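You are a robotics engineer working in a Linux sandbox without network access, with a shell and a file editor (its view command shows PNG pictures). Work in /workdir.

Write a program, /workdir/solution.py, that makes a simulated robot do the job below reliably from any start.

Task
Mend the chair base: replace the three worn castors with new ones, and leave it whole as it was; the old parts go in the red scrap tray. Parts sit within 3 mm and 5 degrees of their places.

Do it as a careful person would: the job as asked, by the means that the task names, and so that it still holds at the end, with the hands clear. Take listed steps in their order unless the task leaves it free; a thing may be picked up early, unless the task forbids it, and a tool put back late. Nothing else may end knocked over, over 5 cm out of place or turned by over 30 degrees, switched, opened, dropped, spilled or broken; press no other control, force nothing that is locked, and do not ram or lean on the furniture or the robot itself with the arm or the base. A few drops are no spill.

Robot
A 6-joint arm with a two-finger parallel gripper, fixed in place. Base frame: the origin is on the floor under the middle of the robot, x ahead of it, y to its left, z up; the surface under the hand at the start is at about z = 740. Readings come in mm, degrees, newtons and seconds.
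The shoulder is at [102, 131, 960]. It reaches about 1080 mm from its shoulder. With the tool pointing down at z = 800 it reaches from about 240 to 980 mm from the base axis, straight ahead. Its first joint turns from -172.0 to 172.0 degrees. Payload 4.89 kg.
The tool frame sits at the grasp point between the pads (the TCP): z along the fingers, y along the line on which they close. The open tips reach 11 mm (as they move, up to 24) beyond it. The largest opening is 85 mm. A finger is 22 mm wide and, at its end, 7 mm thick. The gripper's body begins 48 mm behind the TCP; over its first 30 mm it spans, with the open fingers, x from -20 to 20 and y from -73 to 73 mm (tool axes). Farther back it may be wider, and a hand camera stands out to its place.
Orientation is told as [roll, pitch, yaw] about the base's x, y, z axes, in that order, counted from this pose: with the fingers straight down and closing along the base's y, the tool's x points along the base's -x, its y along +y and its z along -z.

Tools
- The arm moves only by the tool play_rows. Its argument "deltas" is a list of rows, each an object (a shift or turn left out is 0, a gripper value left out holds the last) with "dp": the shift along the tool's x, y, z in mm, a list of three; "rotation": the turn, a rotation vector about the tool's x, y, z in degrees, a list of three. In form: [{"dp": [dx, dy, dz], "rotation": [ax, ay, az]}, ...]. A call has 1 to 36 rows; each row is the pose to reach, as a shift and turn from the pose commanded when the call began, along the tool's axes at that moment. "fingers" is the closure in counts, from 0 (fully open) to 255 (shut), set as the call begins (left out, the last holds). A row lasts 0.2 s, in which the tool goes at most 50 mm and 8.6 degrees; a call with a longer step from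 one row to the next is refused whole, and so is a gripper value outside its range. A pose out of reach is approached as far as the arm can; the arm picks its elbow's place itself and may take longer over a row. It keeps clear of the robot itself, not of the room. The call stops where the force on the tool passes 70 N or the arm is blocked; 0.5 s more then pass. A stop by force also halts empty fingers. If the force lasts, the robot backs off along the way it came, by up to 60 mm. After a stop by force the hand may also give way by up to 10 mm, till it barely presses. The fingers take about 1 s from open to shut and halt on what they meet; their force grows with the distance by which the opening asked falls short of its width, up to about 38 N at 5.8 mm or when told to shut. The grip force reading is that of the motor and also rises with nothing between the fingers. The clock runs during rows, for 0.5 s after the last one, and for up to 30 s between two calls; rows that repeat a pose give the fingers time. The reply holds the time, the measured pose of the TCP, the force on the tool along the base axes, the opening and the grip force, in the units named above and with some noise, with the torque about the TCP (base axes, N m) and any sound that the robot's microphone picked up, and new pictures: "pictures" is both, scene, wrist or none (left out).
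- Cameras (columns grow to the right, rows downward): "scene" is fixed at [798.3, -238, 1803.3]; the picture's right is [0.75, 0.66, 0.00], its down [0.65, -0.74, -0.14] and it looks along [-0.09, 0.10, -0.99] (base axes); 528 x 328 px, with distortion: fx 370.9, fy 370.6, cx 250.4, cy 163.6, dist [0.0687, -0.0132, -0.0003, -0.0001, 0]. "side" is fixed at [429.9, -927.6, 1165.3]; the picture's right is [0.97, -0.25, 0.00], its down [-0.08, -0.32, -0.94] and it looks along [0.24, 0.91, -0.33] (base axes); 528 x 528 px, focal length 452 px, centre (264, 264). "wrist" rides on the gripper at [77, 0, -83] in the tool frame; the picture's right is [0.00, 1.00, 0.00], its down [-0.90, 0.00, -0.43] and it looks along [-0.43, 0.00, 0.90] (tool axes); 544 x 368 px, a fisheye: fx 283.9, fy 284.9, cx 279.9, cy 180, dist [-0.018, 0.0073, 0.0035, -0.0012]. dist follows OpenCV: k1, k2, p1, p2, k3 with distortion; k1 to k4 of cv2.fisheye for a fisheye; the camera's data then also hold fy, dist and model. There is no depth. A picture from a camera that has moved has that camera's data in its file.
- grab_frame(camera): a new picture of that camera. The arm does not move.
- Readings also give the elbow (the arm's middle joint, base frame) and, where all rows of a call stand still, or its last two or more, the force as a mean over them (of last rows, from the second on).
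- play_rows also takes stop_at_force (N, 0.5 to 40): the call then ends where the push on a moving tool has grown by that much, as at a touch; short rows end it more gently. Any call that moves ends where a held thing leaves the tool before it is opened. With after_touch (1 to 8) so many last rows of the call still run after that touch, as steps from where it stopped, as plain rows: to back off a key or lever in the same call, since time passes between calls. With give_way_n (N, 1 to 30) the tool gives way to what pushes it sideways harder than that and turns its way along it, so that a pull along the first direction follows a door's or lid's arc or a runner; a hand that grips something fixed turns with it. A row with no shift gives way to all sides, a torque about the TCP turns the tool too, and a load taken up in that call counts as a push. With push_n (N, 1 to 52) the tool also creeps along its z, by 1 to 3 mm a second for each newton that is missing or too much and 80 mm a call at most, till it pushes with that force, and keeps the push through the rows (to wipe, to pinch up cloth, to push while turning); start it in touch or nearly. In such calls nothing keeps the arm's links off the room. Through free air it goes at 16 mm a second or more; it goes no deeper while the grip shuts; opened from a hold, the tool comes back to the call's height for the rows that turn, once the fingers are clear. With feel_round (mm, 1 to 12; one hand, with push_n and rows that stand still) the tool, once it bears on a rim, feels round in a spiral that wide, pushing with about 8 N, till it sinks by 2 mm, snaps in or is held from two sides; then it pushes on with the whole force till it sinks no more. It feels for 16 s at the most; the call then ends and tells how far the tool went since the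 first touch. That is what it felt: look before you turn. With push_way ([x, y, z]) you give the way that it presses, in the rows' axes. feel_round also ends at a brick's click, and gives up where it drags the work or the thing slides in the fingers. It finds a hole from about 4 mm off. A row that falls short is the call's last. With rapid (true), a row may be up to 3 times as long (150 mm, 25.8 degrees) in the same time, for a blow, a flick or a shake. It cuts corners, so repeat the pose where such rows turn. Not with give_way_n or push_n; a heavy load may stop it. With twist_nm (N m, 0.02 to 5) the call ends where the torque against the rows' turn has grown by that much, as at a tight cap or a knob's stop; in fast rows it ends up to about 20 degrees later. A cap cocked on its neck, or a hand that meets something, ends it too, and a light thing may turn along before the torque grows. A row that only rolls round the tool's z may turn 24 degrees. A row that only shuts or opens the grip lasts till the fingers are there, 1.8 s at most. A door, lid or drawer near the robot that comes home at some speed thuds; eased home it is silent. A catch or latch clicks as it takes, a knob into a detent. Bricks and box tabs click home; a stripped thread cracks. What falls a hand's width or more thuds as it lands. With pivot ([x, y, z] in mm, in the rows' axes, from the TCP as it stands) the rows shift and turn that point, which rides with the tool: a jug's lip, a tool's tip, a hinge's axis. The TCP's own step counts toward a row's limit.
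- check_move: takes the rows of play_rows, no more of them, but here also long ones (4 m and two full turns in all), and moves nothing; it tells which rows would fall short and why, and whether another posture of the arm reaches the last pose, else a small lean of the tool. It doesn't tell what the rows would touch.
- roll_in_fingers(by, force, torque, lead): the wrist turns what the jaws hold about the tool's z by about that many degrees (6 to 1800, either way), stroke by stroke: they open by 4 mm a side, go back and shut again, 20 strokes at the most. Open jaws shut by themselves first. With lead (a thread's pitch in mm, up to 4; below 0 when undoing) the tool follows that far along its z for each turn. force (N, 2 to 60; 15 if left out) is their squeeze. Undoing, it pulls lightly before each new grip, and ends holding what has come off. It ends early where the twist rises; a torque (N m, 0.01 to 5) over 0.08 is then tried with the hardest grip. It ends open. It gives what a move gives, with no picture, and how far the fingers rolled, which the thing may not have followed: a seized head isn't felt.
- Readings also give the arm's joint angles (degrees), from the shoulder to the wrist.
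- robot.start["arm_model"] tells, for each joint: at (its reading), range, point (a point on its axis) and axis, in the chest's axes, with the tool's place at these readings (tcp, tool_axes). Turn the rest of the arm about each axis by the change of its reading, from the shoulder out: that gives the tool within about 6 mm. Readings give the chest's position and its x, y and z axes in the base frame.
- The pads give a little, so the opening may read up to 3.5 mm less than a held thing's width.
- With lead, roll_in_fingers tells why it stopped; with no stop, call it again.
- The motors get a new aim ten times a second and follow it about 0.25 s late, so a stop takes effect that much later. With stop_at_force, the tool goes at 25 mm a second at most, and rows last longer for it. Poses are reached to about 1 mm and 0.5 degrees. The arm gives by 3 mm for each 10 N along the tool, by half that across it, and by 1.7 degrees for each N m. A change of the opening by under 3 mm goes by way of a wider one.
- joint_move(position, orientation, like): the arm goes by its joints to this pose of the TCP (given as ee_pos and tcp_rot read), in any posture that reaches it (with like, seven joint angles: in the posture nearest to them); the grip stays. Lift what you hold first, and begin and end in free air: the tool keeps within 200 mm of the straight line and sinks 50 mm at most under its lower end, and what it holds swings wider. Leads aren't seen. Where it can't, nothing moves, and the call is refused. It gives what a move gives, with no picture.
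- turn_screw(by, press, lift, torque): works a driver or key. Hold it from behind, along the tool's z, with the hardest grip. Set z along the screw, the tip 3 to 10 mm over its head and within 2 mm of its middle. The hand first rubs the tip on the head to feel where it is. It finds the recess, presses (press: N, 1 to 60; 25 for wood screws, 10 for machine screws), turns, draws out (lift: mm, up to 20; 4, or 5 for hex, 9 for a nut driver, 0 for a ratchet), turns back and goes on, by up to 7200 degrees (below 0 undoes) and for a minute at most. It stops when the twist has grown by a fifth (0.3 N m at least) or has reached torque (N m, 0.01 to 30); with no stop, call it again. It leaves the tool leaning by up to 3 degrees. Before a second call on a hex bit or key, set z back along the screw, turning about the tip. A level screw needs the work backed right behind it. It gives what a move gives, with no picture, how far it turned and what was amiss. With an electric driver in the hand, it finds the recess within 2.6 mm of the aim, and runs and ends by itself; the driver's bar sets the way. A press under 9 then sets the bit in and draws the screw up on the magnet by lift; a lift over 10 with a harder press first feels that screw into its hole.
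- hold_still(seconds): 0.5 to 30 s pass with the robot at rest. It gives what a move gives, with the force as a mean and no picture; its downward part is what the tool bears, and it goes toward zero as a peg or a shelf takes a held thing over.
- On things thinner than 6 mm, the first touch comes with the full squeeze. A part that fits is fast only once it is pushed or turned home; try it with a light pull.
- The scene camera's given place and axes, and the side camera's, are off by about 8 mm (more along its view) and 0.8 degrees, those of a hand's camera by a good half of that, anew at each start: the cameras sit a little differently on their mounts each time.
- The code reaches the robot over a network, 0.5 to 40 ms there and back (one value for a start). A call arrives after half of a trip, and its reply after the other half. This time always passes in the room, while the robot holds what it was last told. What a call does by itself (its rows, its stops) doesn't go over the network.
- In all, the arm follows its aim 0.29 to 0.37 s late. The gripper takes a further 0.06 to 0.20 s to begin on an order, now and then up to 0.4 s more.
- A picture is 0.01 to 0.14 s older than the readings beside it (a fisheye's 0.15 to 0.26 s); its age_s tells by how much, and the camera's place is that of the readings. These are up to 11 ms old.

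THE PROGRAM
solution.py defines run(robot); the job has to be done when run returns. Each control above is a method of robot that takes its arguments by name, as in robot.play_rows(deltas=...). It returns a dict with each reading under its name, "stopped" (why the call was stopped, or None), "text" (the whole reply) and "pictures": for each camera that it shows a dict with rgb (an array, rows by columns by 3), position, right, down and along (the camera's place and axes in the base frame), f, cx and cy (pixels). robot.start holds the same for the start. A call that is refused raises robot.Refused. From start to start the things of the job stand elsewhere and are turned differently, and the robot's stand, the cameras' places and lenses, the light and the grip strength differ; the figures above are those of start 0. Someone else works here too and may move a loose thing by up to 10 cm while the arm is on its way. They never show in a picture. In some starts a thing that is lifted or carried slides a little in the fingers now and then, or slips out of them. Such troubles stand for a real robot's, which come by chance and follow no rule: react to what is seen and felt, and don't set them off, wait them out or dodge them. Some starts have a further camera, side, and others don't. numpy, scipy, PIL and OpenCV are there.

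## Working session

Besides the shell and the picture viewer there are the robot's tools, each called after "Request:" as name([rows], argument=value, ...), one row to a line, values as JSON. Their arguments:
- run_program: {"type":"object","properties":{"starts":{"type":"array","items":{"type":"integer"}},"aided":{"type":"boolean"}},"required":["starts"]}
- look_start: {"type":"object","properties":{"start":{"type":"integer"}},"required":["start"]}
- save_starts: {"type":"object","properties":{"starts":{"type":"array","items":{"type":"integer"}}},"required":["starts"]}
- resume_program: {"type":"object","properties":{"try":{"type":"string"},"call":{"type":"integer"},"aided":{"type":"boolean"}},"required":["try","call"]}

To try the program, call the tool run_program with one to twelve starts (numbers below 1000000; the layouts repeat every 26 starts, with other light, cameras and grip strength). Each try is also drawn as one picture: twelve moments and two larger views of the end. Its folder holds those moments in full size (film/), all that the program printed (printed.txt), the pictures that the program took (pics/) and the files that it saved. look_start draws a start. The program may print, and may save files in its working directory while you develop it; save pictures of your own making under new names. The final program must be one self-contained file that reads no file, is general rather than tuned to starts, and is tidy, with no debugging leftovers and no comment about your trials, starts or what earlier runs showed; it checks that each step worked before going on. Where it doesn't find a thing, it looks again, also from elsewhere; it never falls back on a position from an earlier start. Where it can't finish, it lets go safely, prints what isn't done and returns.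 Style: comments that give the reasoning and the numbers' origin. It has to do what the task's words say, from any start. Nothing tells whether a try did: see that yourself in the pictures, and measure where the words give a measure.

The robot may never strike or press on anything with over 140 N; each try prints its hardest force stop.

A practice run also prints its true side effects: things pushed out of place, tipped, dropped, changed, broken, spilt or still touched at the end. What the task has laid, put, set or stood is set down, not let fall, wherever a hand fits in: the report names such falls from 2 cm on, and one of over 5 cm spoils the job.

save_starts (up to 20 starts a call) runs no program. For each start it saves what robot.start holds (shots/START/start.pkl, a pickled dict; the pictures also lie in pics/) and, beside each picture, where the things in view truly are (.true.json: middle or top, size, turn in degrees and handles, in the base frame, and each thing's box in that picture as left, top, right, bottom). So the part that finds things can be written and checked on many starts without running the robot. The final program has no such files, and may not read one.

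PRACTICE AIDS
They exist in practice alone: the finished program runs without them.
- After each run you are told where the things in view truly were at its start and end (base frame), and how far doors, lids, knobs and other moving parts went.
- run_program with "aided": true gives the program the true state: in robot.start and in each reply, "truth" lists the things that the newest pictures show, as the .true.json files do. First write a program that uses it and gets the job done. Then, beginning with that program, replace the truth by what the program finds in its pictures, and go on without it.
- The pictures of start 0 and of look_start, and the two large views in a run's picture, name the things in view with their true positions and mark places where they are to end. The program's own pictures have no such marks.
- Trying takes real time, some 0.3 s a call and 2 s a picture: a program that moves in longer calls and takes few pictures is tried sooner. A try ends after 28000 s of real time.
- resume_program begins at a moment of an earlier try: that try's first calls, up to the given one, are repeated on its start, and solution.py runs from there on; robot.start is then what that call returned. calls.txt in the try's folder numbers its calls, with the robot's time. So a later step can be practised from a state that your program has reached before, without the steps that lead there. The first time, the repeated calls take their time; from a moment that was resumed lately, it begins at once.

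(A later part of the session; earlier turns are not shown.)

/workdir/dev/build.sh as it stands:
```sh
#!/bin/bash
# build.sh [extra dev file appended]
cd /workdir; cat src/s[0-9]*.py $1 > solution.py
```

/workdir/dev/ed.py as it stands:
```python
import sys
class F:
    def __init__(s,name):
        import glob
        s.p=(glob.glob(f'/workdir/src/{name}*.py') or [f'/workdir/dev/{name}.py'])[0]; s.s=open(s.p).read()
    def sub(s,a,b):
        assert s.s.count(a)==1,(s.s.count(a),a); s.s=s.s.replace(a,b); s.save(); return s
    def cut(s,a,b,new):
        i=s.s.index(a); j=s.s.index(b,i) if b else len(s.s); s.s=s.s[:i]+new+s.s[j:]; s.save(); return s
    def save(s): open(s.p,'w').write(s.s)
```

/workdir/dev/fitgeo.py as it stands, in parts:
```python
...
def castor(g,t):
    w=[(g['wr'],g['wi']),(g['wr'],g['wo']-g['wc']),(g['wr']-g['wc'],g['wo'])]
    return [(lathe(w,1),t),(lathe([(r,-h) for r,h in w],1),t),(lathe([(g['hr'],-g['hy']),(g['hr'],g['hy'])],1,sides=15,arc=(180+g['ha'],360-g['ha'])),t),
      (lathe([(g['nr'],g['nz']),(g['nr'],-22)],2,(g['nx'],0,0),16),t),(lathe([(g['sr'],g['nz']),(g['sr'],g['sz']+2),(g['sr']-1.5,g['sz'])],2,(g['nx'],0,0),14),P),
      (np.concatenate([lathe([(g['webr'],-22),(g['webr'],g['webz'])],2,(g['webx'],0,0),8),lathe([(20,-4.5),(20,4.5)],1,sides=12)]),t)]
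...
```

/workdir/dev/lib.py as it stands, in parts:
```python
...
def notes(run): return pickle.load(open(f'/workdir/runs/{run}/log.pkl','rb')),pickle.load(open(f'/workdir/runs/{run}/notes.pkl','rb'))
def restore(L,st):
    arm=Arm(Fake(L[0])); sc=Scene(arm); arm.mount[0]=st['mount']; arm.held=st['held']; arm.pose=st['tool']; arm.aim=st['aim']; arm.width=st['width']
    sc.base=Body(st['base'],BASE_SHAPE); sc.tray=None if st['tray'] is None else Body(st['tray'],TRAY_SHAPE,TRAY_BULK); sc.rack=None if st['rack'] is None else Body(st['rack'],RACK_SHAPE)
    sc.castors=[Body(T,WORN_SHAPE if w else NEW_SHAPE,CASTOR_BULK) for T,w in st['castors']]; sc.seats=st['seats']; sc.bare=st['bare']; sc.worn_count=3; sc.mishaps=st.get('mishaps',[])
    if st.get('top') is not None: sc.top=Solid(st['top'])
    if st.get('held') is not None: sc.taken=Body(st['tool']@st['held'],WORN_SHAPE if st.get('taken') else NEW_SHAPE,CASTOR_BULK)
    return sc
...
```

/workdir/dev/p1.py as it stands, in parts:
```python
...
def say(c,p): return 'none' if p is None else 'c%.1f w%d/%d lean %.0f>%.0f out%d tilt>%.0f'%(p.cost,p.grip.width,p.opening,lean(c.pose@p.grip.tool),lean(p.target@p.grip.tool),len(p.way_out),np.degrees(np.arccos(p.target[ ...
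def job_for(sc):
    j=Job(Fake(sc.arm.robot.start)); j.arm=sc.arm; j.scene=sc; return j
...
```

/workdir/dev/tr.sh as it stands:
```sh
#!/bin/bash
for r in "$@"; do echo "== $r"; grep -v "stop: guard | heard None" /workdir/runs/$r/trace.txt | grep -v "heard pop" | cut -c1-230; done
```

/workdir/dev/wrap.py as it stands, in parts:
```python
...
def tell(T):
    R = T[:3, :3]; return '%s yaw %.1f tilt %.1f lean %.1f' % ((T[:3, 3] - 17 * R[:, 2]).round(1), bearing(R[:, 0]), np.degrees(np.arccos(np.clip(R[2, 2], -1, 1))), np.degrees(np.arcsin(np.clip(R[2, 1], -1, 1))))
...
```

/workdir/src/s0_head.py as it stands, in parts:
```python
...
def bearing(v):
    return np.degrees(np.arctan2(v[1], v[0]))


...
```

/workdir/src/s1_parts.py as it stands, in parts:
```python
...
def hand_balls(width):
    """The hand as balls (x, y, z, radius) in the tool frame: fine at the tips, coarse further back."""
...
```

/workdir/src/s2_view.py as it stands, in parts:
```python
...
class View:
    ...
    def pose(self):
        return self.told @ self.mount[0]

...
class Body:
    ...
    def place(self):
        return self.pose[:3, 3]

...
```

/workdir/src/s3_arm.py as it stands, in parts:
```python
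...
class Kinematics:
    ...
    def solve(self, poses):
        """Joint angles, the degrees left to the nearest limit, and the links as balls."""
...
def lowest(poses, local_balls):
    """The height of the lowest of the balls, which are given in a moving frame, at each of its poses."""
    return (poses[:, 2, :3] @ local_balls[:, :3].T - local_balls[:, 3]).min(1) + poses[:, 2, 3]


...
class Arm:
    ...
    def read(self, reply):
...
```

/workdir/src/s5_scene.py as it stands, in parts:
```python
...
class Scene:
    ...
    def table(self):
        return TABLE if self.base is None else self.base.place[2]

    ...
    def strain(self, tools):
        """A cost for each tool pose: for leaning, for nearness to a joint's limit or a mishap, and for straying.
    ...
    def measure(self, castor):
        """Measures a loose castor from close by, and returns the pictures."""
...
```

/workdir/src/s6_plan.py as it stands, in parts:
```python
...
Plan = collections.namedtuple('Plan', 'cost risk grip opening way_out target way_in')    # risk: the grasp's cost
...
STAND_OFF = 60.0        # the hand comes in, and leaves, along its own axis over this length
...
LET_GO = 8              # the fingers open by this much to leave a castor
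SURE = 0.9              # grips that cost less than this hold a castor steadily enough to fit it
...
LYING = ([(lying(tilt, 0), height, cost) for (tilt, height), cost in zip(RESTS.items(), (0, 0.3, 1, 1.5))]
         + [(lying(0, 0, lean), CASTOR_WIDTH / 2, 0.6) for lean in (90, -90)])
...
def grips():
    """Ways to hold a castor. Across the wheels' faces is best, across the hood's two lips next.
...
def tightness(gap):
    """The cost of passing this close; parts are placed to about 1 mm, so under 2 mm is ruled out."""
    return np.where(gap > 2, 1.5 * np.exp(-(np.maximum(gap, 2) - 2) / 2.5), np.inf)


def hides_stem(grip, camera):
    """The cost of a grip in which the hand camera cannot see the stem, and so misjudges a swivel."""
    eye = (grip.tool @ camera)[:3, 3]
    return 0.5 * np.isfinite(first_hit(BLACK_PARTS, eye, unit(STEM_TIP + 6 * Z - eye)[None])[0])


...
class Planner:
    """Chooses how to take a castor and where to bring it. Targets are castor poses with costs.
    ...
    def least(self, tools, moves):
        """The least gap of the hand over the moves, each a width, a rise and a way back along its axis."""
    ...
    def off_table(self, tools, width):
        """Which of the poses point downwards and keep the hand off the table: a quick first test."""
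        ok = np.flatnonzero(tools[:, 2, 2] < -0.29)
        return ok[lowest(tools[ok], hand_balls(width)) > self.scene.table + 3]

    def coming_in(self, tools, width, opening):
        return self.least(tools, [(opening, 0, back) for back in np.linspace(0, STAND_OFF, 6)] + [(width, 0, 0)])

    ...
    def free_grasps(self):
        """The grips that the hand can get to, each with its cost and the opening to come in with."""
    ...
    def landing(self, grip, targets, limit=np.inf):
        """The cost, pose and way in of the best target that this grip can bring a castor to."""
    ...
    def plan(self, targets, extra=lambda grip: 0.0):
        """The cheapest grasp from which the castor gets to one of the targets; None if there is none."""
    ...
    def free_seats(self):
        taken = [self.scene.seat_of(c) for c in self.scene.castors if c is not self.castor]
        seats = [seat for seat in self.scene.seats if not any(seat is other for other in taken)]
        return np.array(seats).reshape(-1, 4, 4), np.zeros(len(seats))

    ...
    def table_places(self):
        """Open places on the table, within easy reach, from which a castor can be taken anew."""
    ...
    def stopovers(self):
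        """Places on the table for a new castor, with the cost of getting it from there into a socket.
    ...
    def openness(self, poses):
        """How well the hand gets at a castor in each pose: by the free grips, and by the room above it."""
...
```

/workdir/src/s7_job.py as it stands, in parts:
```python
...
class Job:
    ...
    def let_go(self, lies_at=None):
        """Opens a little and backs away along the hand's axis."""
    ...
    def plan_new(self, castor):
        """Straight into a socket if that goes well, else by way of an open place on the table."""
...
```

```bash
cd /workdir && cp -r src src_bak4 && cd dev && cat > /tmp/e.py <<'E'
from ed import F
F('s6').cut('''        options = [(cost + extra(grip), grip, opening) for cost, grip, opening in self.free_grasps()]
''','''            more, target, way_in = self.landing(''','''        poses, costs = targets
        order = np.argsort(costs)
        # The cheapest target of each attitude and height tells what a grip may achieve at best.
        kinds = order[np.unique(poses[order, 2].round(2) + 0.0, axis=0, return_index=True)[1]]
        options = []
        for cost, grip, opening in self.free_grasps():
            tools = poses[kinds] @ grip.tool
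            more = (costs[kinds] + leaning(tools))[self.off_table(tools, grip.width + LET_GO)].min(initial=np.inf)
            options.append((cost + extra(grip) + more, cost + extra(grip), grip, opening))
        best = Plan(np.inf, *[None] * 6)
        for count, (at_best, cost, grip, opening) in enumerate(sorted(options, key=lambda option: option[0])):
            # The longer the search has gone on, the more a further option has to promise.
            if at_best >= best.cost - 0.01 * count:
                break
''')
F('s6').sub('''        That is judged with every other grip of one depth; where none of them does, it takes a further stopover.
        """
        poses, costs = self.table_places()
        onward, seats = np.full(len(poses), 3.0), self.free_seats()
''','''        That is judged with every other grip of one depth. Where none of them does, it takes a further
        stopover, and then it is a last resort to lay the castor down the same way up as it is now.
        """
        poses, costs = self.table_places()
        onward, seats = np.where(poses[:, 2, :3] @ self.castor.pose[2, :3] > 0.98, 5.0, 3.0), self.free_seats()
''')
F('s5').sub('''        lean = np.degrees(np.arccos(np.clip(-tools[:, 2, 2], -1, 1)))
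        wrist = links''','''        wrist = links''').sub('''cost = 0.5 * (lean / 55) ** 2 + np.maximum(12''','''cost = leaning(tools) + np.maximum(12''').sub('''        return np.where((spare > 4) & (lean < 73), cost, np.inf)''','''        return np.where(spare > 4, cost, np.inf)''')
F('s5').sub('''class Scene:
''','''def leaning(tools):
    """The cost of each tool pose's lean from straight down. Beyond 73 degrees the wrist nears the table."""
    lean = np.degrees(np.arccos(np.clip(-tools[:, 2, 2], -1, 1)))
    return np.where(lean < 73, 0.5 * (lean / 55) ** 2, np.inf)


class Scene:
''')
E
PYTHONPATH=. python3 /tmp/e.py
cat > p2.py <<'E'
from p1 import *
run=sys.argv[1]; L,N=notes(run); calls=list(map(int,sys.argv[2:]))
for st in N:
    if st['name'] in('plan_new',) and (not calls or st['call'] in calls):
        sc=restore(L,st); j=job_for(sc)
        if st['held'] is not None: continue
        c=min(sc.castors,key=lambda c:np.linalg.norm(c.place-st['args'][0][:3,3]))
        for k in range(4):
            t0=time.time(); p=j.plan_new(c)
            print(st['call'],k,c.place.round(),say(c,p),p and 'r%.1f g%.1f'%(p.risk,p.grip.cost),'%.1fs'%(time.time()-t0),flush=True)
            if not p or p.target[2,2]>.99: break
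            c.pose=p.target
E
export OMP_NUM_THREADS=1 OPENBLAS_NUM_THREADS=1; python3 p2.py 016_start24 87 191 213 234 338 358
```

```text
87 0 [ 584. -325.  797.] c0.2 w46/66 lean 2>10 out1 tilt>0 r0.1 g0.1 6.5s
87 0 [ 791. -406.  766.] c3.5 w46/66 lean 26>49 out1 tilt>71 r0.4 g0.1 3.8s
87 1 [672. 237. 769.] c0.7 w46/66 lean 31>40 out1 tilt>0 r0.3 g0.1 0.8s
87 0 [ 658. -510.  763.] c4.6 w60/80 lean 1>0 out1 tilt>90 r0.7 g0.6 4.4s
87 1 [600. 213. 763.] c1.5 w60/80 lean 50>40 out1 tilt>0 r1.2 g0.7 2.2s
191 0 [ 657. -511.  764.] c7.9 w54/74 lean 30>60 out1 tilt>117 r1.3 g1.2 4.5s
191 1 [552. 213. 765.] c1.9 w46/66 lean 7>68 out1 tilt>42 r0.2 g0.1 4.1s
191 2 [552. 213. 775.] c0.2 w46/66 lean 22>20 out1 tilt>0 r0.1 g0.0 1.1s
213 0 [551. 214. 763.] c6.8 w58/78 lean 29>64 out1 tilt>42 r4.5 g1.2 4.5s
213 1 [600. 261. 775.] c0.3 w46/66 lean 22>20 out1 tilt>0 r0.1 g0.0 1.2s
234 0 [553. 213. 763.] c4.0 w54/74 lean 60>30 out1 tilt>71 r2.2 g1.2 4.3s
234 1 [552. 213. 769.] c0.6 w46/66 lean 31>40 out1 tilt>0 r0.3 g0.1 0.7s
338 0 [540. 245. 763.] c6.2 w60/80 lean 59>30 out1 tilt>0 r5.9 g0.6 4.5s
358 0 [553. 219. 763.] c6.2 w11/20 lean 30>62 out1 tilt>71 r3.5 g1.6 4.5s
358 1 [600. 261. 769.] c0.6 w46/66 lean 31>40 out1 tilt>0 r0.3 g0.1 0.6s
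```

```bash
cd /workdir/dev && cat > p3.py <<'E'
from p1 import *
run=sys.argv[1]; L,N=notes(run)
st=[s for s in N if s['name']=='plan_new' and s['call']==int(sys.argv[2])][0]
sc=restore(L,st); j=job_for(sc); c=min(sc.castors,key=lambda c:np.linalg.norm(c.place-st['args'][0][:3,3]))
print('hub',sc.base.place,'tray',sc.tray.place,'rack',sc.rack.place,'robot',sc.arm.kinematics.base,'top',sc.top.corners[::2,:2],'castor',tell(c.pose))
pl=Planner(sc,c); print('free',pl.free_seats()[0][:,:3,3])
for g in grips():
    T=c.pose@g.tool
    if not len(pl.off_table(T[None],g.width+9)): continue
    ks=[k for k,(ax,h,_) in enumerate(LYING[:4]) if len(pl.off_table((pose((0,0,sc.table+h),ax)@g.tool)[None],g.width+8))]
    if ks:
        q,sp,links=sc.arm.kinematics.solve(T[None]); w=links[:,:5]; stray=(np.linalg.norm(w[...,:2]-sc.base.place[:2],axis=2)+w[...,3]).max(1)
        print(ks,'w',g.width,'c%.1f'%g.cost,'back',g.back,'lean %.0f dir %.0f'%(lean(T),bearing(-T[:3,2])),'strain',sc.strain(T[None]),'spare',sp,'stray',stray,'gap',pl.coming_in(T[None],g.width,g.width+9),'low',lowest(T[None],hand_balls(g.width+9))-sc.table)
E
export OMP_NUM_THREADS=1 OPENBLAS_NUM_THREADS=1; python3 p3.py 016_start24 213
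```

```text
hub [ 755.88 -134.94  740.08] tray [626.42  50.29 740.08] rack [ 548.84 -359.3   740.08] robot [ 60.1  -0.1 959.9] top [[1075.76 -545.58]
 [ 451.85 -534.69]
 [1093.46  468.26]
 [ 469.55  479.16]] castor [550.7 197.1 763. ] yaw -180 tilt 89.2 lean 89
free [[ 681.63 -345.17  879.57]]
[2, 3] w 11 c1.6 back 16 lean 61 dir -90 strain [0.61] spare [23.] stray [419.82] gap [-30.01] low [8.72]
[0] w 58 c1.2 back 10 lean 29 dir 106 strain [3.34] spare [46.9] stray [607.95] gap [9.2] low [11.12]
[0] w 58 c1.2 back 10 lean 44 dir 106 strain [5.95] spare [32.89] stray [644.36] gap [8.4] low [9.97]
[0] w 58 c1.2 back 10 lean 44 dir 106 strain [5.95] spare [32.89] stray [644.36] gap [8.4] low [9.97]
[0] w 58 c1.2 back 10 lean 59 dir 106 strain [8.11] spare [20.22] stray [672.92] gap [8.58] low [9.69]
[0] w 58 c1.2 back 10 lean 29 dir 106 strain [3.33] spare [46.9] stray [607.84] gap [28.2] low [30.12]
[0] w 58 c1.2 back 10 lean 44 dir 106 strain [5.94] spare [32.88] stray [644.24] gap [27.39] low [28.96]
[0] w 58 c1.2 back 10 lean 44 dir 106 strain [5.94] spare [32.88] stray [644.24] gap [27.39] low [28.96]
[0] w 58 c1.2 back 10 lean 59 dir 106 strain [8.1] spare [20.21] stray [672.78] gap [27.58] low [28.69]
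[0] w 58 c1.2 back 10 lean 59 dir 106 strain [8.1] spare [20.21] stray [672.78] gap [7.41] low [7.41]
[0] w 54 c1.2 back 10 lean 29 dir 121 strain [4.06] spare [44.78] stray [618.75] gap [27.35] low [29.07]
[0] w 54 c1.2 back 10 lean 44 dir 121 strain [6.86] spare [31.67] stray [658.05] gap [26.68] low [28.08]
[0] w 54 c1.2 back 10 lean 44 dir 121 strain [6.86] spare [31.67] stray [658.05] gap [26.68] low [28.08]
[0] w 54 c1.2 back 10 lean 59 dir 121 strain [9.13] spare [16.63] stray [688.24] gap [27.05] low [28.04]
[0] w 54 c1.2 back 10 lean 59 dir 121 strain [9.13] spare [16.63] stray [688.24] gap [7.08] low [7.08]
[0] w 54 c1.2 back 10 lean 30 dir 137 strain [4.36] spare [39.54] stray [623.27] gap [27.25] low [28.95]
[1] w 54 c1.2 back 10 lean 60 dir 166 strain [7.81] spare [31.24] stray [668.29] gap [5.8] low [5.8]
[1] w 54 c1.2 back 10 lean 30 dir -178 strain [2.92] spare [28.36] stray [601.56] gap [27.14] low [28.83]
[1] w 54 c1.2 back 10 lean 60 dir -179 strain [inf] spare [2.67] stray [643.2] gap [-30.] low [27.89]
[1] w 54 c1.2 back 10 lean 60 dir -179 strain [6.15] spare [21.14] stray [643.2] gap [-3.78] low [5.36]
[2] w 54 c1.2 back 10 lean 30 dir -163 strain [1.81] spare [26.92] stray [584.87] gap [8.18] low [9.86]
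[2] w 54 c1.2 back 10 lean 30 dir -163 strain [1.81] spare [26.7] stray [584.82] gap [27.17] low [28.86]
[2] w 54 c1.2 back 10 lean 45 dir -164 strain [inf] spare [2.03] stray [605.67] gap [-30.] low [27.94]
[2] w 54 c1.2 back 10 lean 45 dir -164 strain [3.39] spare [22.29] stray [605.67] gap [26.58] low [27.94]
[2] w 54 c1.2 back 10 lean 60 dir -164 strain [inf] spare [0.37] stray [613.36] gap [-30.] low [27.95]
[2] w 54 c1.2 back 10 lean 60 dir -164 strain [4.16] spare [16.05] stray [613.36] gap [0.6] low [4.97]
[2] w 54 c1.2 back 10 lean 31 dir -149 strain [0.47] spare [26.59] stray [564.76] gap [8.24] low [9.94]
[2] w 54 c1.2 back 10 lean 46 dir -149 strain [1.66] spare [19.13] stray [579.77] gap [7.66] low [9.03]
[2] w 54 c1.2 back 10 lean 46 dir -149 strain [1.66] spare [22.22] stray [579.77] gap [7.66] low [9.03]
[2] w 54 c1.0 back 0 lean 31 dir -149 strain [0.29] spare [27.27] stray [562.07] gap [18.63] low [20.33]
[2] w 54 c1.2 back 10 lean 31 dir -149 strain [0.47] spare [26.42] stray [564.72] gap [27.24] low [28.94]
[2] w 54 c1.2 back 10 lean 46 dir -149 strain [1.66] spare [19.17] stray [579.75] gap [26.66] low [28.03]
[2] w 54 c1.2 back 10 lean 46 dir -149 strain [1.66] spare [21.39] stray [579.75] gap [26.66] low [28.03]
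[2] w 54 c1.2 back 10 lean 61 dir -149 strain [2.08] spare [15.01] stray [582.14] gap [-11.23] low [28.05]
[2] w 54 c1.2 back 10 lean 61 dir -149 strain [2.08] spare [20.44] stray [582.14] gap [-11.23] low [4.64]
[3] w 54 c1.2 back 10 lean 31 dir -134 strain [0.16] spare [27.73] stray [541.72] gap [8.34] low [10.05]
[3] w 54 c1.2 back 10 lean 46 dir -134 strain [0.35] spare [23.07] stray [551.57] gap [7.77] low [9.14]
[3] w 54 c1.2 back 10 lean 46 dir -134 strain [0.35] spare [23.07] stray [551.57] gap [7.77] low [9.14]
[3] w 54 c1.2 back 10 lean 31 dir -134 strain [0.16] spare [27.64] stray [541.68] gap [27.34] low [29.05]
[3] w 54 c1.2 back 10 lean 46 dir -134 strain [0.35] spare [22.4] stray [551.56] gap [26.11] low [28.14]
[3] w 54 c1.2 back 10 lean 46 dir -134 strain [0.35] spare [22.4] stray [551.56] gap [21.2] low [28.14]
[3] w 54 c1.2 back 10 lean 61 dir -134 strain [0.61] spare [22.36] stray [552.81] gap [4.57] low [28.18]
[3] w 54 c1.2 back 10 lean 61 dir -134 strain [0.61] spare [22.36] stray [552.81] gap [4.41] low [4.41]
[1, 2, 3] w 11 c1.6 back 16 lean 45 dir -179 strain [4.99] spare [19.12] stray [629.72] gap [4.01] low [4.01]
[3] w 54 c1.2 back 10 lean 31 dir -119 strain [0.16] spare [30.39] stray [515.84] gap [8.46] low [10.18]
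[3] w 54 c1.2 back 10 lean 46 dir -119 strain [0.35] spare [25.97] stray [519.02] gap [7.89] low [9.28]
[3] w 54 c1.2 back 10 lean 46 dir -119 strain [0.35] spare [25.97] stray [519.02] gap [-2.16] low [9.28]
[3] w 54 c1.2 back 10 lean 61 dir -119 strain [0.61] spare [17.44] stray [521.94] gap [-4.38] low [9.32]
[3] w 54 c1.0 back 0 lean 31 dir -119 strain [0.16] spare [30.95] stray [515.31] gap [18.87] low [20.59]
[3] w 54 c1.2 back 10 lean 31 dir -119 strain [0.16] spare [30.42] stray [515.79] gap [18.84] low [29.18]
[3] w 54 c1.2 back 10 lean 46 dir -119 strain [0.35] spare [25.55] stray [519.] gap [24.48] low [28.28]
[3] w 54 c1.2 back 10 lean 46 dir -119 strain [0.35] spare [25.55] stray [519.] gap [-2.39] low [28.28]
[3] w 54 c1.2 back 10 lean 61 dir -119 strain [0.61] spare [17.42] stray [521.95] gap [3.8] low [28.32]
[3] w 54 c1.2 back 10 lean 61 dir -119 strain [0.61] spare [17.42] stray [521.95] gap [0.26] low [4.28]
[1, 2] w 11 c1.6 back 16 lean 30 dir -178 strain [2.88] spare [22.24] stray [600.92] gap [6.29] low [6.29]
```

```bash
cd /workdir && ls runs/016_start24 | head -20; cat dev/top.py | head -30
```

```text
calls.txt
film
film.png
log.pkl
notes.pkl
pics
printed.txt
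solution.py
trace.txt
from p1 import *
def top(sc,extra=(),s=0.55,half=(330,470),pts=()):
    R=turn((bearing(sc.seats[0][:3,0])+90)*Z); hub=sc.base.place
    im=np.full((int(2*half[1]*s),int(2*half[0]*s),3),225,np.uint8)
    px=lambda p:(((np.asarray(p)-hub)@R)[...,:2]*(s,-s)+(half[0]*s,half[1]*s)).astype(np.int32)
    def dr(solids,col,fill=True):
        for so in solids:
            h=cv2.convexHull(px(so.corners))
            if fill: cv2.fillConvexPoly(im,h,col)
            cv2.polylines(im,[h],True,(0,0,0) if fill else col,1)
    if sc.tray: dr(sc.tray.solids(),(90,90,230))
    if sc.rack: dr(sc.rack.solids(),(110,180,220))
    for c in sc.castors:
        if sc.seat_of(c) is None: dr(sorted(c.solids(),key=lambda s:s.middle[2]),(170,170,170) if c.worn else (110,110,110))
    dr(sc.base.solids(),(200,60,0),False)
    for c in sc.castors:
        if sc.seat_of(c) is not None: dr(c.obstacles()[:1],(0,160,0),False)
    dr(extra,(255,0,255),False)
    for p in pts: cv2.circle(im,tuple(map(int,px(p))),1,(0,120,0),-1)
    for c in sc.castors:
        if sc.seat_of(c) is None and not c.worn: cv2.putText(im,'%.0f'%np.degrees(np.arccos(c.pose[2,2])),tuple(map(int,px(c.place)+(16,14))),0,.4,(0,0,200),1)
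    return im
if __name__=='__main__':
    ids=list(map(int,sys.argv[1:])); sheet([top(truth_scene(i)) for i in ids],'a.png',5,ids)
```

```bash
cd /workdir/dev && cat > /tmp/e.py <<'E'
from ed import F
F('s6').cut('''    def stopovers(self):''','''    def openness(self''','''    def stopovers(self):
        """Places on the table for a new castor, with the cost of getting it from there into a socket.

        That is judged with a sample of the grips. One that only gets it onto its stem end leaves a
        further grasp and an easy landing to do, which come to about 2.
        """
        poses, costs = self.table_places()
        onward, seats = np.full(len(poses), 6.0), self.free_seats()
        stem_down = np.array([pose((self.scene.table + height) * Z, axes) for axes, height, _ in LYING[:2]])
        for grip in [g for g in grips() if (g.back in (6, 7) and g.angle % 20 == 0) or (g.back == 10 and g.angle % 30 == 0)]:
            tools = stem_down @ grip.tool
            cost = 2 + leaning(tools)[self.off_table(tools, grip.width + LET_GO)].min(initial=np.inf)
            if grip.cost < SURE:
                cost = min(cost, hides_stem(grip, self.scene.arm.camera) + self.landing(grip, seats, 4)[0])
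            ok = np.flatnonzero(grip.cost + cost < onward - 0.1)
            ok = ok[self.off_table(poses[ok] @ grip.tool, grip.width + 20)]
            if len(ok):
                total = grip.cost + cost + self.scene.strain(poses[ok] @ grip.tool)
                ok, total = ok[total < onward[ok] - 0.1], total[total < onward[ok] - 0.1]
                moves = [(grip.width + 20, 0, back) for back in (0, STAND_OFF)]
                onward[ok] = np.minimum(onward[ok], total + tightness(self.least(poses[ok] @ grip.tool, moves)))
        return poses, costs + onward

''')
F('s6').sub('''        best = (limit, None, None)
        if len(ok) == 0:
            return best
''','''        best = (limit, None, None)
        if len(ok) == 0:
            return np.inf, None, None
''').sub('''                best = (total.min(), poses[some[total.argmin()]], ways[total.argmin()])
        return best
''','''                best = (total.min(), poses[some[total.argmin()]], ways[total.argmin()])
        return best
''')
E
sed -n '/def landing/,/def plan/p' ../src/s6_plan.py
```

```text
    def landing(self, grip, targets, limit=np.inf):
        """The cost, pose and way in of the best target that this grip can bring a castor to."""
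        poses, costs = targets
        tools = poses @ grip.tool
        ok = self.off_table(tools, grip.width + LET_GO)
        best = (limit, None, None)
        if len(ok) == 0:
            return best
        poses, tools = poses[ok], tools[ok]
        costs = costs[ok] + self.scene.strain(tools) + 0.02 * self.scene.effort(tools)
        order = np.argsort(costs)
        for first in range(0, min(len(order), 400), 25):
            some = order[first:first + 25]
            some = some[costs[some] < best[0] - 0.1]
            if len(some) == 0:
                break
            gaps, ways = self.setting_down(poses[some], grip)
            total = costs[some] + tightness(gaps)
            if total.min() < best[0]:
                best = (total.min(), poses[some[total.argmin()]], ways[total.argmin()])
        return best

    def plan(self, targets, extra=lambda grip: 0.0):
```

```bash
cd /workdir/dev && python3 - <<'E'
s=open('/tmp/e.py').read()
s=s[:s.index("F('s6').sub('''        best = (limit")].replace('self.landing(grip, seats, 4)','self.landing(grip, seats)')
s+='''
F('s7').sub("""            plans.append(planner.plan(planner.stopovers(), lambda grip: 0.6))
""","""            poses, costs = planner.stopovers()
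            # Each time that a castor has been laid down one way up, that way is trusted less.
            costs += 0.5 * sum(poses[:, 2, :3] @ up > 0.98 for up in self.laid)
            plans.append(planner.plan((poses, costs), lambda grip: 0.6))
""").sub("""        self.dead_ends = []     # places from which no way was found to move a castor
""","""        self.dead_ends = []     # places from which no way was found to move a castor
        self.laid = []          # which way up castors were laid on the table since the last one was fitted
""").sub("""            if to_tray:
                scene.measure(scene.taken)
""","""            if to_tray:
                scene.measure(scene.taken)
            else:
                self.laid.append(target[2, :3])
""").sub("""                return self.let_go(seat)
""","""                self.laid.clear()
                return self.let_go(seat)
""")
'''
open('/tmp/e.py','w').write(s)
E
PYTHONPATH=. python3 /tmp/e.py; export OMP_NUM_THREADS=1 OPENBLAS_NUM_THREADS=1; sed -i 's/^            c.pose=p.target/            c.pose=p.target; j.laid.append(p.target[2,:3])/' p2.py; python3 p2.py 016_start24 87 191 213 234 338 358
```

```text
87 0 [ 584. -325.  797.] c0.2 w46/66 lean 2>10 out1 tilt>0 r0.1 g0.1 6.3s
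87 0 [ 791. -406.  766.] c3.5 w46/66 lean 26>49 out1 tilt>71 r0.4 g0.1 5.5s
87 1 [672. 237. 769.] c0.7 w46/66 lean 31>40 out1 tilt>0 r0.3 g0.1 0.9s
87 0 [ 658. -510.  763.] c4.6 w60/80 lean 1>0 out1 tilt>90 r0.7 g0.6 5.9s
87 1 [600. 213. 763.] c1.5 w60/80 lean 50>40 out1 tilt>0 r1.2 g0.7 2.3s
191 0 [ 657. -511.  764.] c7.1 w60/80 lean 0>0 out1 tilt>90 r0.7 g0.6 6.0s
191 1 [552. 213. 763.] c3.9 w54/74 lean 60>30 out1 tilt>71 r2.1 g1.2 7.1s
191 2 [552. 213. 769.] c0.6 w46/66 lean 31>40 out1 tilt>0 r0.3 g0.1 0.8s
213 0 [551. 214. 763.] c5.9 w60/80 lean 1>0 out1 tilt>90 r0.7 g0.6 7.0s
213 1 [552. 213. 763.] c3.9 w54/74 lean 60>30 out1 tilt>71 r2.1 g1.2 6.9s
213 2 [552. 213. 769.] c0.6 w46/66 lean 31>40 out1 tilt>0 r0.3 g0.1 0.7s
234 0 [553. 213. 763.] c4.0 w54/74 lean 60>30 out1 tilt>71 r2.2 g1.2 6.2s
234 1 [552. 213. 769.] c0.6 w46/66 lean 31>40 out1 tilt>0 r0.3 g0.1 0.8s
338 0 [540. 245. 763.] c6.0 w60/80 lean 1>0 out1 tilt>90 r0.7 g0.6 6.3s
338 1 [552. 213. 763.] c3.9 w54/74 lean 60>30 out1 tilt>71 r2.1 g1.2 6.3s
338 2 [552. 213. 769.] c0.6 w46/66 lean 31>40 out1 tilt>0 r0.3 g0.1 0.7s
358 0 [553. 219. 763.] c6.0 w60/80 lean 0>0 out1 tilt>90 r0.7 g0.6 6.8s
358 1 [552. 213. 763.] c3.9 w54/74 lean 60>30 out1 tilt>71 r2.1 g1.2 6.4s
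358 2 [552. 213. 769.] c0.6 w46/66 lean 31>40 out1 tilt>0 r0.3 g0.1 0.7s
```

```bash
cd /workdir/dev && export OMP_NUM_THREADS=1 OPENBLAS_NUM_THREADS=1; sed -i 's/^        c.pose=p.target$/        c.pose=p.target; j.laid=[] if p.target[2,2]>.99 else j.laid+[p.target[2,:3]]/' p1.py; (timeout 560 python3 p1.py 1 $(seq 0 12) > /tmp/a1.txt 2>&1 &); timeout 560 python3 p1.py 1 $(seq 13 25) > /tmp/a2.txt 2>&1; sleep 10; cat /tmp/a1.txt /tmp/a2.txt
```

```text
0
    tilt  42 r 165: c3.1 w54/74 lean 19>19 out1 tilt>42 g1.2 4.4s
1
    tilt  90 r 411: c1.6 w60/80 lean 40>50 out1 tilt>0 g0.7 12.9s
    tilt 146 r 105: c5.1 w11/31 lean 41>34 out1 tilt>71 g1.6 4.8s
2
    tilt  42 r 151: c2.8 w46/55 lean 52>10 out1 tilt>0 g0.7 16.6s
    tilt 146 r 287: c5.1 w46/66 lean 6>23 out1 tilt>117 g0.7 5.8s
    tilt 117 r 255: c1.4 w46/66 lean 57>60 out1 tilt>0 g0.1 0.7s
3
    tilt  71 r 142: c2.9 w46/66 lean 19>48 out1 tilt>42 g0.7 3.4s
4
5
    tilt 117 r 298: c3.2 w46/55 lean 7>39 out3 tilt>71 g0.1 19.4s
    tilt 146 r 273: c3.0 w46/66 lean 26>49 out1 tilt>71 g0.1 15.5s
    tilt 146 r 364: c2.9 w46/66 lean 16>59 out1 tilt>71 g0.1 2.6s
6
    tilt 146 r 378: c2.8 w46/66 lean 16>59 out1 tilt>71 g0.1 7.9s
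    tilt  90 r 172: c4.8 w54/74 lean 15>15 out3 tilt>90 g1.2 2.7s
    tilt  90 r 190: c1.6 w60/80 lean 40>50 out1 tilt>0 g0.7 0.9s
7
    STUCK [(np.float64(146.0), array([337., 293., 765.])), (np.float64(117.0), array([786., 191., 766.])), (np.float64(43.0), array([438., 390., 775.]))]
8
    tilt 117 r 139: c3.6 w11/31 lean 12>34 out3 tilt>71 g1.6 8.2s
    tilt 146 r 318: c5.7 w46/66 lean 4>33 out1 tilt>117 g0.7 2.6s
    tilt 117 r 257: c1.9 w46/66 lean 27>48 out1 tilt>42 g0.1 2.9s
9
    tilt  90 r 283: c1.9 w60/69 lean 30>60 out1 tilt>0 g0.6 17.9s
    tilt  90 r 308: c4.3 w60/80 lean 0>0 out1 tilt>90 g0.6 12.5s
    tilt  90 r 190: c1.6 w60/80 lean 30>60 out1 tilt>0 g0.7 6.8s
    tilt 117 r 214: c5.9 w11/31 lean 45>45 out3 tilt>117 g1.6 3.2s
    tilt 117 r 259: c1.4 w46/66 lean 57>60 out1 tilt>0 g0.1 0.4s
10
    STUCK [(np.float64(146.0), array([627., -81., 765.])), (np.float64(42.0), array([ 678., -223.,  775.])), (np.float64(90.0), array([ 589., -311.,  764.]))]
11
    STUCK [(np.float64(117.0), array([ 697., -295.,  766.])), (np.float64(42.0), array([ 895., -365.,  775.])), (np.float64(18.0), array([ 460., -441.,  800.]))]
12
    tilt  90 r 327: c3.5 w54/74 lean 45>46 out1 tilt>42 g1.2 2.6s
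13
    tilt 146 r 118: c6.0 w11/20 lean 41>34 out3 tilt>71 g1.6 5.2s
14
    tilt  71 r 273: c1.6 w46/66 lean 9>38 out2 tilt>42 g0.1 14.3s
    tilt 117 r 148: c4.3 w11/20 lean 27>19 out3 tilt>71 g1.2 3.8s
15
    tilt 146 r 362: c2.6 w46/66 lean 26>49 out1 tilt>71 g0.1 3.7s
16
    tilt 117 r  99: c3.9 w11/31 lean 12>34 out1 tilt>71 g1.6 4.6s
17
    tilt 117 r 264: c5.1 w54/74 lean 30>60 out3 tilt>90 g1.2 4.7s
    tilt  90 r 353: c1.7 w60/80 lean 50>40 out1 tilt>0 g0.6 1.5s
18
    tilt 146 r 261: c2.5 w46/66 lean 26>49 out1 tilt>71 g0.1 4.2s
19
    tilt 146 r 298: c2.4 w46/66 lean 36>68 out1 tilt>42 g0.1 10.4s
    tilt  43 r 158: c2.6 w54/74 lean 17>32 out1 tilt>42 g1.2 1.7s
20
    tilt  90 r 297: c3.7 w54/74 lean 30>61 out1 tilt>42 g1.2 8.7s
    tilt  71 r 398: c5.1 w46/66 lean 9>38 out1 tilt>42 g0.7 2.0s
21
    tilt  42 r 159: c3.0 w54/74 lean 32>32 out1 tilt>42 g1.2 4.5s
22
    tilt 117 r 153: c3.6 w11/31 lean 27>19 out3 tilt>71 g1.2 2.5s
23
    tilt  43 r 148: c2.6 w54/74 lean 17>32 out1 tilt>42 g1.2 15.8s
    tilt 117 r 253: c3.6 w11/31 lean 12>34 out3 tilt>71 g1.6 10.9s
    tilt  90 r 197: c4.8 w54/74 lean 15>15 out3 tilt>90 g1.0 3.1s
    tilt  90 r 255: c2.1 w60/80 lean 30>60 out1 tilt>0 g0.7 3.1s
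24
    tilt 146 r 273: c3.5 w46/66 lean 26>49 out1 tilt>71 g0.1 9.8s
    tilt  90 r 388: c6.9 w60/80 lean 0>0 out1 tilt>90 g0.6 2.7s
    tilt  90 r 353: c4.2 w54/74 lean 30>60 out1 tilt>42 g1.2 2.4s
25
    tilt 146 r 205: c2.8 w46/66 lean 56>48 out1 tilt>42 g0.1 8.7s
    tilt 117 r  95: c4.4 w11/20 lean 31>24 out1 tilt>71 g1.6 2.9s
```

```bash
cd /workdir && for r in 016_start10 016_start23; do dev/tr.sh $r | grep -B6 -A8 "no longer" | cut -c1-200; done; cat dev/c1.py; grep dragged -A4 runs/016_start{10,20,23,25}/trace.txt | cut -c1-220 | grep -v "stop: guard"
```

```text
[142 854s] stays True [-1.4 -3.6 -4.3]
[144 860s] let go [ 514.5 -116.8  863.4] yaw -90.0 tilt 0.5 lean 0.1
[144 863s] plan [627.  -80.5 764.9] c5.2 r2.6 g1.6 w11/31 lean 40>34 out1 tilt>71
[144 867s] plan [ 615.1 -289.1  762.6] c5.0 r1.0 g1.0 w58/78 lean 1>0 out3 tilt>90
[149 888s] measured 2 [ 602.1 -299.3  763.8] yaw -52.9 tilt 93.3 lean -86.5 | true d=[0.1 0.7 0.8] yaw -50.0 tilt 90
[149 890s] plan [ 615.6 -289.   762.8] c5.0 r1.0 g1.0 w58/78 lean 12>15 out1 tilt>90
[153 901s] confirm TROUBLE a castor is no longer where it was
[153 901s] take TROUBLE a castor is no longer where it was
[163 937s] stock: base [ 755.5 -134.5  741. ] mount [ 1.4 -0.4 -6.6] tray [657.2 157.  741. ] top [ 461.5 -542.5] [1082.5  474.5] rack [ 530.8 -361.9  741. ] bare 436
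[163 937s]     new [619.8 -73.2 779.7] yaw -44.8 tilt 145.7 lean -0.7
[163 937s]     worn [658.4 162.1 767.6] yaw -91.7 tilt 41.1 lean -0.1
[163 937s]     worn [727.7 147.3 767.1] yaw -136.7 tilt 38.7 lean 0.3
[163 937s]     worn [579.7 146.5 768.5] yaw -159.0 tilt 41.8 lean -0.7
[163 937s]     new [ 623.  -367.8  762.9] yaw -51.0 tilt 90.9 lean -88.9
[163 937s]     seated ['N0.9/0.6', 'N0.9/0.9', 'N0.6/0.3']
[163 940s] plan [626.8 -79.8 765.6] c5.1 r2.6 g1.6 w11/31 lean 41>34 out1 tilt>71
[143 817s] stays True [ 0.3 -0.9 -3.5]
[145 822s] let go [ 580.9 -295.3  862.4] yaw -89.6 tilt 0.3 lean 0.1
[145 824s] plan [ 501.5 -149.7  763.3] c4.2 r1.0 g1.0 w54/74 lean 1>0 out1 tilt>90
[145 827s] plan [ 596.4 -331.6  765. ] c5.2 r1.0 g0.7 w46/66 lean 42>43 out2 tilt>117
[150 843s] measured 2 [ 484.6 -150.8  763. ] yaw -85.9 tilt 89.3 lean -89.2 | true d=[-0.4 -1.8 -0. ] yaw -92.0 tilt 90
[150 847s] plan [ 501.6 -149.6  763.2] c4.1 r1.0 g1.0 w54/74 lean 1>0 out1 tilt>90
[154 857s] confirm TROUBLE a castor is no longer where it was
[154 857s] take TROUBLE a castor is no longer where it was
[165 904s] stock: base [655.3 -84.9 739.9] mount [ 1.4 -0.8  5.5] tray [626.4 242.7 739.9] top [ 361.3 -495.9] [982.3 524.1] rack [ 439.7 -304.2  739.9] bare 434
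[165 904s]     new [ 600.1 -345.6  773.4] yaw 103.5 tilt 118.2 lean -0.6
[165 904s]     worn [638.6 157.1 766.9] yaw -176.8 tilt 36.4 lean -0.6
[165 904s]     worn [626.4 326.2 766.8] yaw 176.6 tilt 42.1 lean 7.0
[165 904s]     worn [620.  234.4 766.8] yaw -129.7 tilt 41.7 lean -1.8
[165 904s]     new [ 434.8 -104.2  763.5] yaw -94.5 tilt 90.5 lean -89.1
[165 904s]     seated ['N0.6/0.2', 'N0.3/0.7', 'N0.4/0.2']
[165 908s] plan [ 596.2 -331.1  765.4] c5.1 r1.1 g0.7 w46/66 lean 32>33 out3 tilt>117
from lib import *
run=sys.argv[1]; L,N=notes(run); ims=[]; lab=[]
for st in N:
    if st['name']=='confirm' and 'after' not in st:
        sc=restore(L,st); n=st['call']+1; v=view_at(L,n,sc); c=min(sc.castors,key=lambda c:np.linalg.norm(c.place-st['args'][0][:3,3])); so=in_line(sc.solids(c),[v],c.place)
        print(n,support(c,[v],so),support(c,[v],so,2.5),blackness(c.pose,[v],so)); ims.append(draw(v,c.solids(),so,s=1.3)); lab.append(n)
sheet(ims,'a.png',2,lab)
runs/016_start10/trace.txt:[110 714s] dragged [-41.6  24.    0. ] open 60.0 lean 20 expect [ 636.4 -210.8  762.1] yaw -90.1 tilt 40.7 lean 1.6
runs/016_start10/trace.txt-[110 714s] plan [ 635.8 -199.7  775. ] c0.4 r0.1 g0.0 w46/66 lean 11>30 out1 tilt>0
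runs/016_start10/trace.txt-[110 717s] plan [627.  -80.5 764.9] c4.8 r2.6 g1.6 w11/31 lean 40>34 out1 tilt>71
runs/016_start10/trace.txt-[110 722s] plan [ 615.1 -289.1  762.6] c5.0 r1.0 g1.0 w58/78 lean 1>0 out3 tilt>90
runs/016_start10/trace.txt-[114 743s] measured 2 [ 635.4 -210.8  761.4] yaw -88.7 tilt 40.6 lean 0.5 | true d=[ 0.4  0.2 -0.6] yaw -88.0 tilt 42
--
runs/016_start10/trace.txt:[236 1273s] dragged [-8.3 30.9  0. ] open 76.0 lean 9 expect [611.2 -43.2 779.7] yaw -45.4 tilt 145.9 lean 0.1
runs/016_start10/trace.txt-[240 1286s] measured 2 [601.1 -31.8 773.5] yaw -42.0 tilt 119.0 lean 0.1 | true d=[0.1 0.2 0.5] yaw -42.0 tilt 117
runs/016_start10/trace.txt-[240 1288s] plan [612.1 -41.8 765.3] c2.7 r0.4 g0.3 w46/66 lean 9>39 out1 tilt>71
runs/016_start10/trace.txt-[244 1300s] confirmed [600.8 -31.7 773.2] yaw -42.7 tilt 117.3 lean -0.2 | true d=[-0.2  0.3  0.2] yaw -42.0 tilt 117
runs/016_start10/trace.txt-[249 1318s] taken new c2.7 g0.3 w 46.0 lean 9
--
runs/016_start20/trace.txt:[175 951s] dragged [112.   0.   0.] open 20.0 lean 7 expect [714.6  63.2 763.5] yaw 22.4 tilt 89.2 lean -89.2
runs/016_start20/trace.txt-[180 964s] measured 2 [720.6  69.5 763.2] yaw 13.1 tilt 89.3 lean -89.2 | true d=[-0.4 -0.5  0.2] yaw 13.0 tilt 90
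runs/016_start20/trace.txt-[180 967s] plan [716.8  86.1 763.4] c3.3 r1.3 g1.2 w54/74 lean 29>60 out1 tilt>42
runs/016_start20/trace.txt-[185 982s] confirmed [720.8  69.4 763.2] yaw 13.0 tilt 89.1 lean -88.9 | true d=[-0.2 -0.6  0.2] yaw 13.0 tilt 90
runs/016_start20/trace.txt-[190 995s]    stop: stopped in row 14: the held thing left the tool; the commanded pose is now the measured one | heard None at [721.7, 89.6, 839.5] F [0.4, -0.4, -0.4] w 0.0
--
runs/016_start23/trace.txt:[229 1170s] dragged [-39.6 -39.6   0. ] open 64.0 lean 41 expect [ 394.6 -144.1  763.4] yaw -92.7 tilt 90.4 lean -89.6
runs/016_start23/trace.txt-[233 1185s] measured 2 [ 396.4 -143.2  763.1] yaw -93.5 tilt 89.8 lean -89.4 | true d=[ 0.4 -0.2  0.1] yaw -93.0 tilt 90
runs/016_start23/trace.txt-[233 1194s] plan [ 413.4 -144.2  763.2] c4.5 r2.7 g1.2 w54/63 lean 45>46 out3 tilt>42
runs/016_start23/trace.txt-[237 1250s] confirmed [ 396.3 -143.2  763.7] yaw -93.5 tilt 89.9 lean -89.8 | true d=[ 0.3 -0.2  0.7] yaw -93.0 tilt 90
runs/016_start23/trace.txt-[240 1264s] taken new c4.5 g1.2 w 54.1 lean 44
--
runs/016_start25/trace.txt:[194 1011s] dragged [-50.9  50.9   0. ] open 20.0 lean 15 expect [568.3  20.9 773.4] yaw 21.4 tilt 116.8 lean 0.3
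runs/016_start25/trace.txt-[198 1025s] measured 2 [565.2  17.7 773.7] yaw 20.2 tilt 117.5 lean 0.5 | true d=[ 0.2 -0.3  0.7] yaw 19.0 tilt 117
runs/016_start25/trace.txt-[198 1028s] plan [579.5  22.5 765.8] c2.6 r0.2 g0.1 w46/66 lean 8>39 out1 tilt>71
runs/016_start25/trace.txt-[202 1040s] confirmed [565.  18. 774.] yaw 19.9 tilt 117.4 lean 0.5 | true d=[ 0. -0.  1.] yaw 19.0 tilt 117
runs/016_start25/trace.txt-[207 1055s] taken new c2.6 g0.1 w 46.1 lean 7
```

```bash
cd /workdir && dev/build.sh dev/wrap.py && python3 -c "import ast;ast.parse(open('solution.py').read())"
```

```text
(no output)
```

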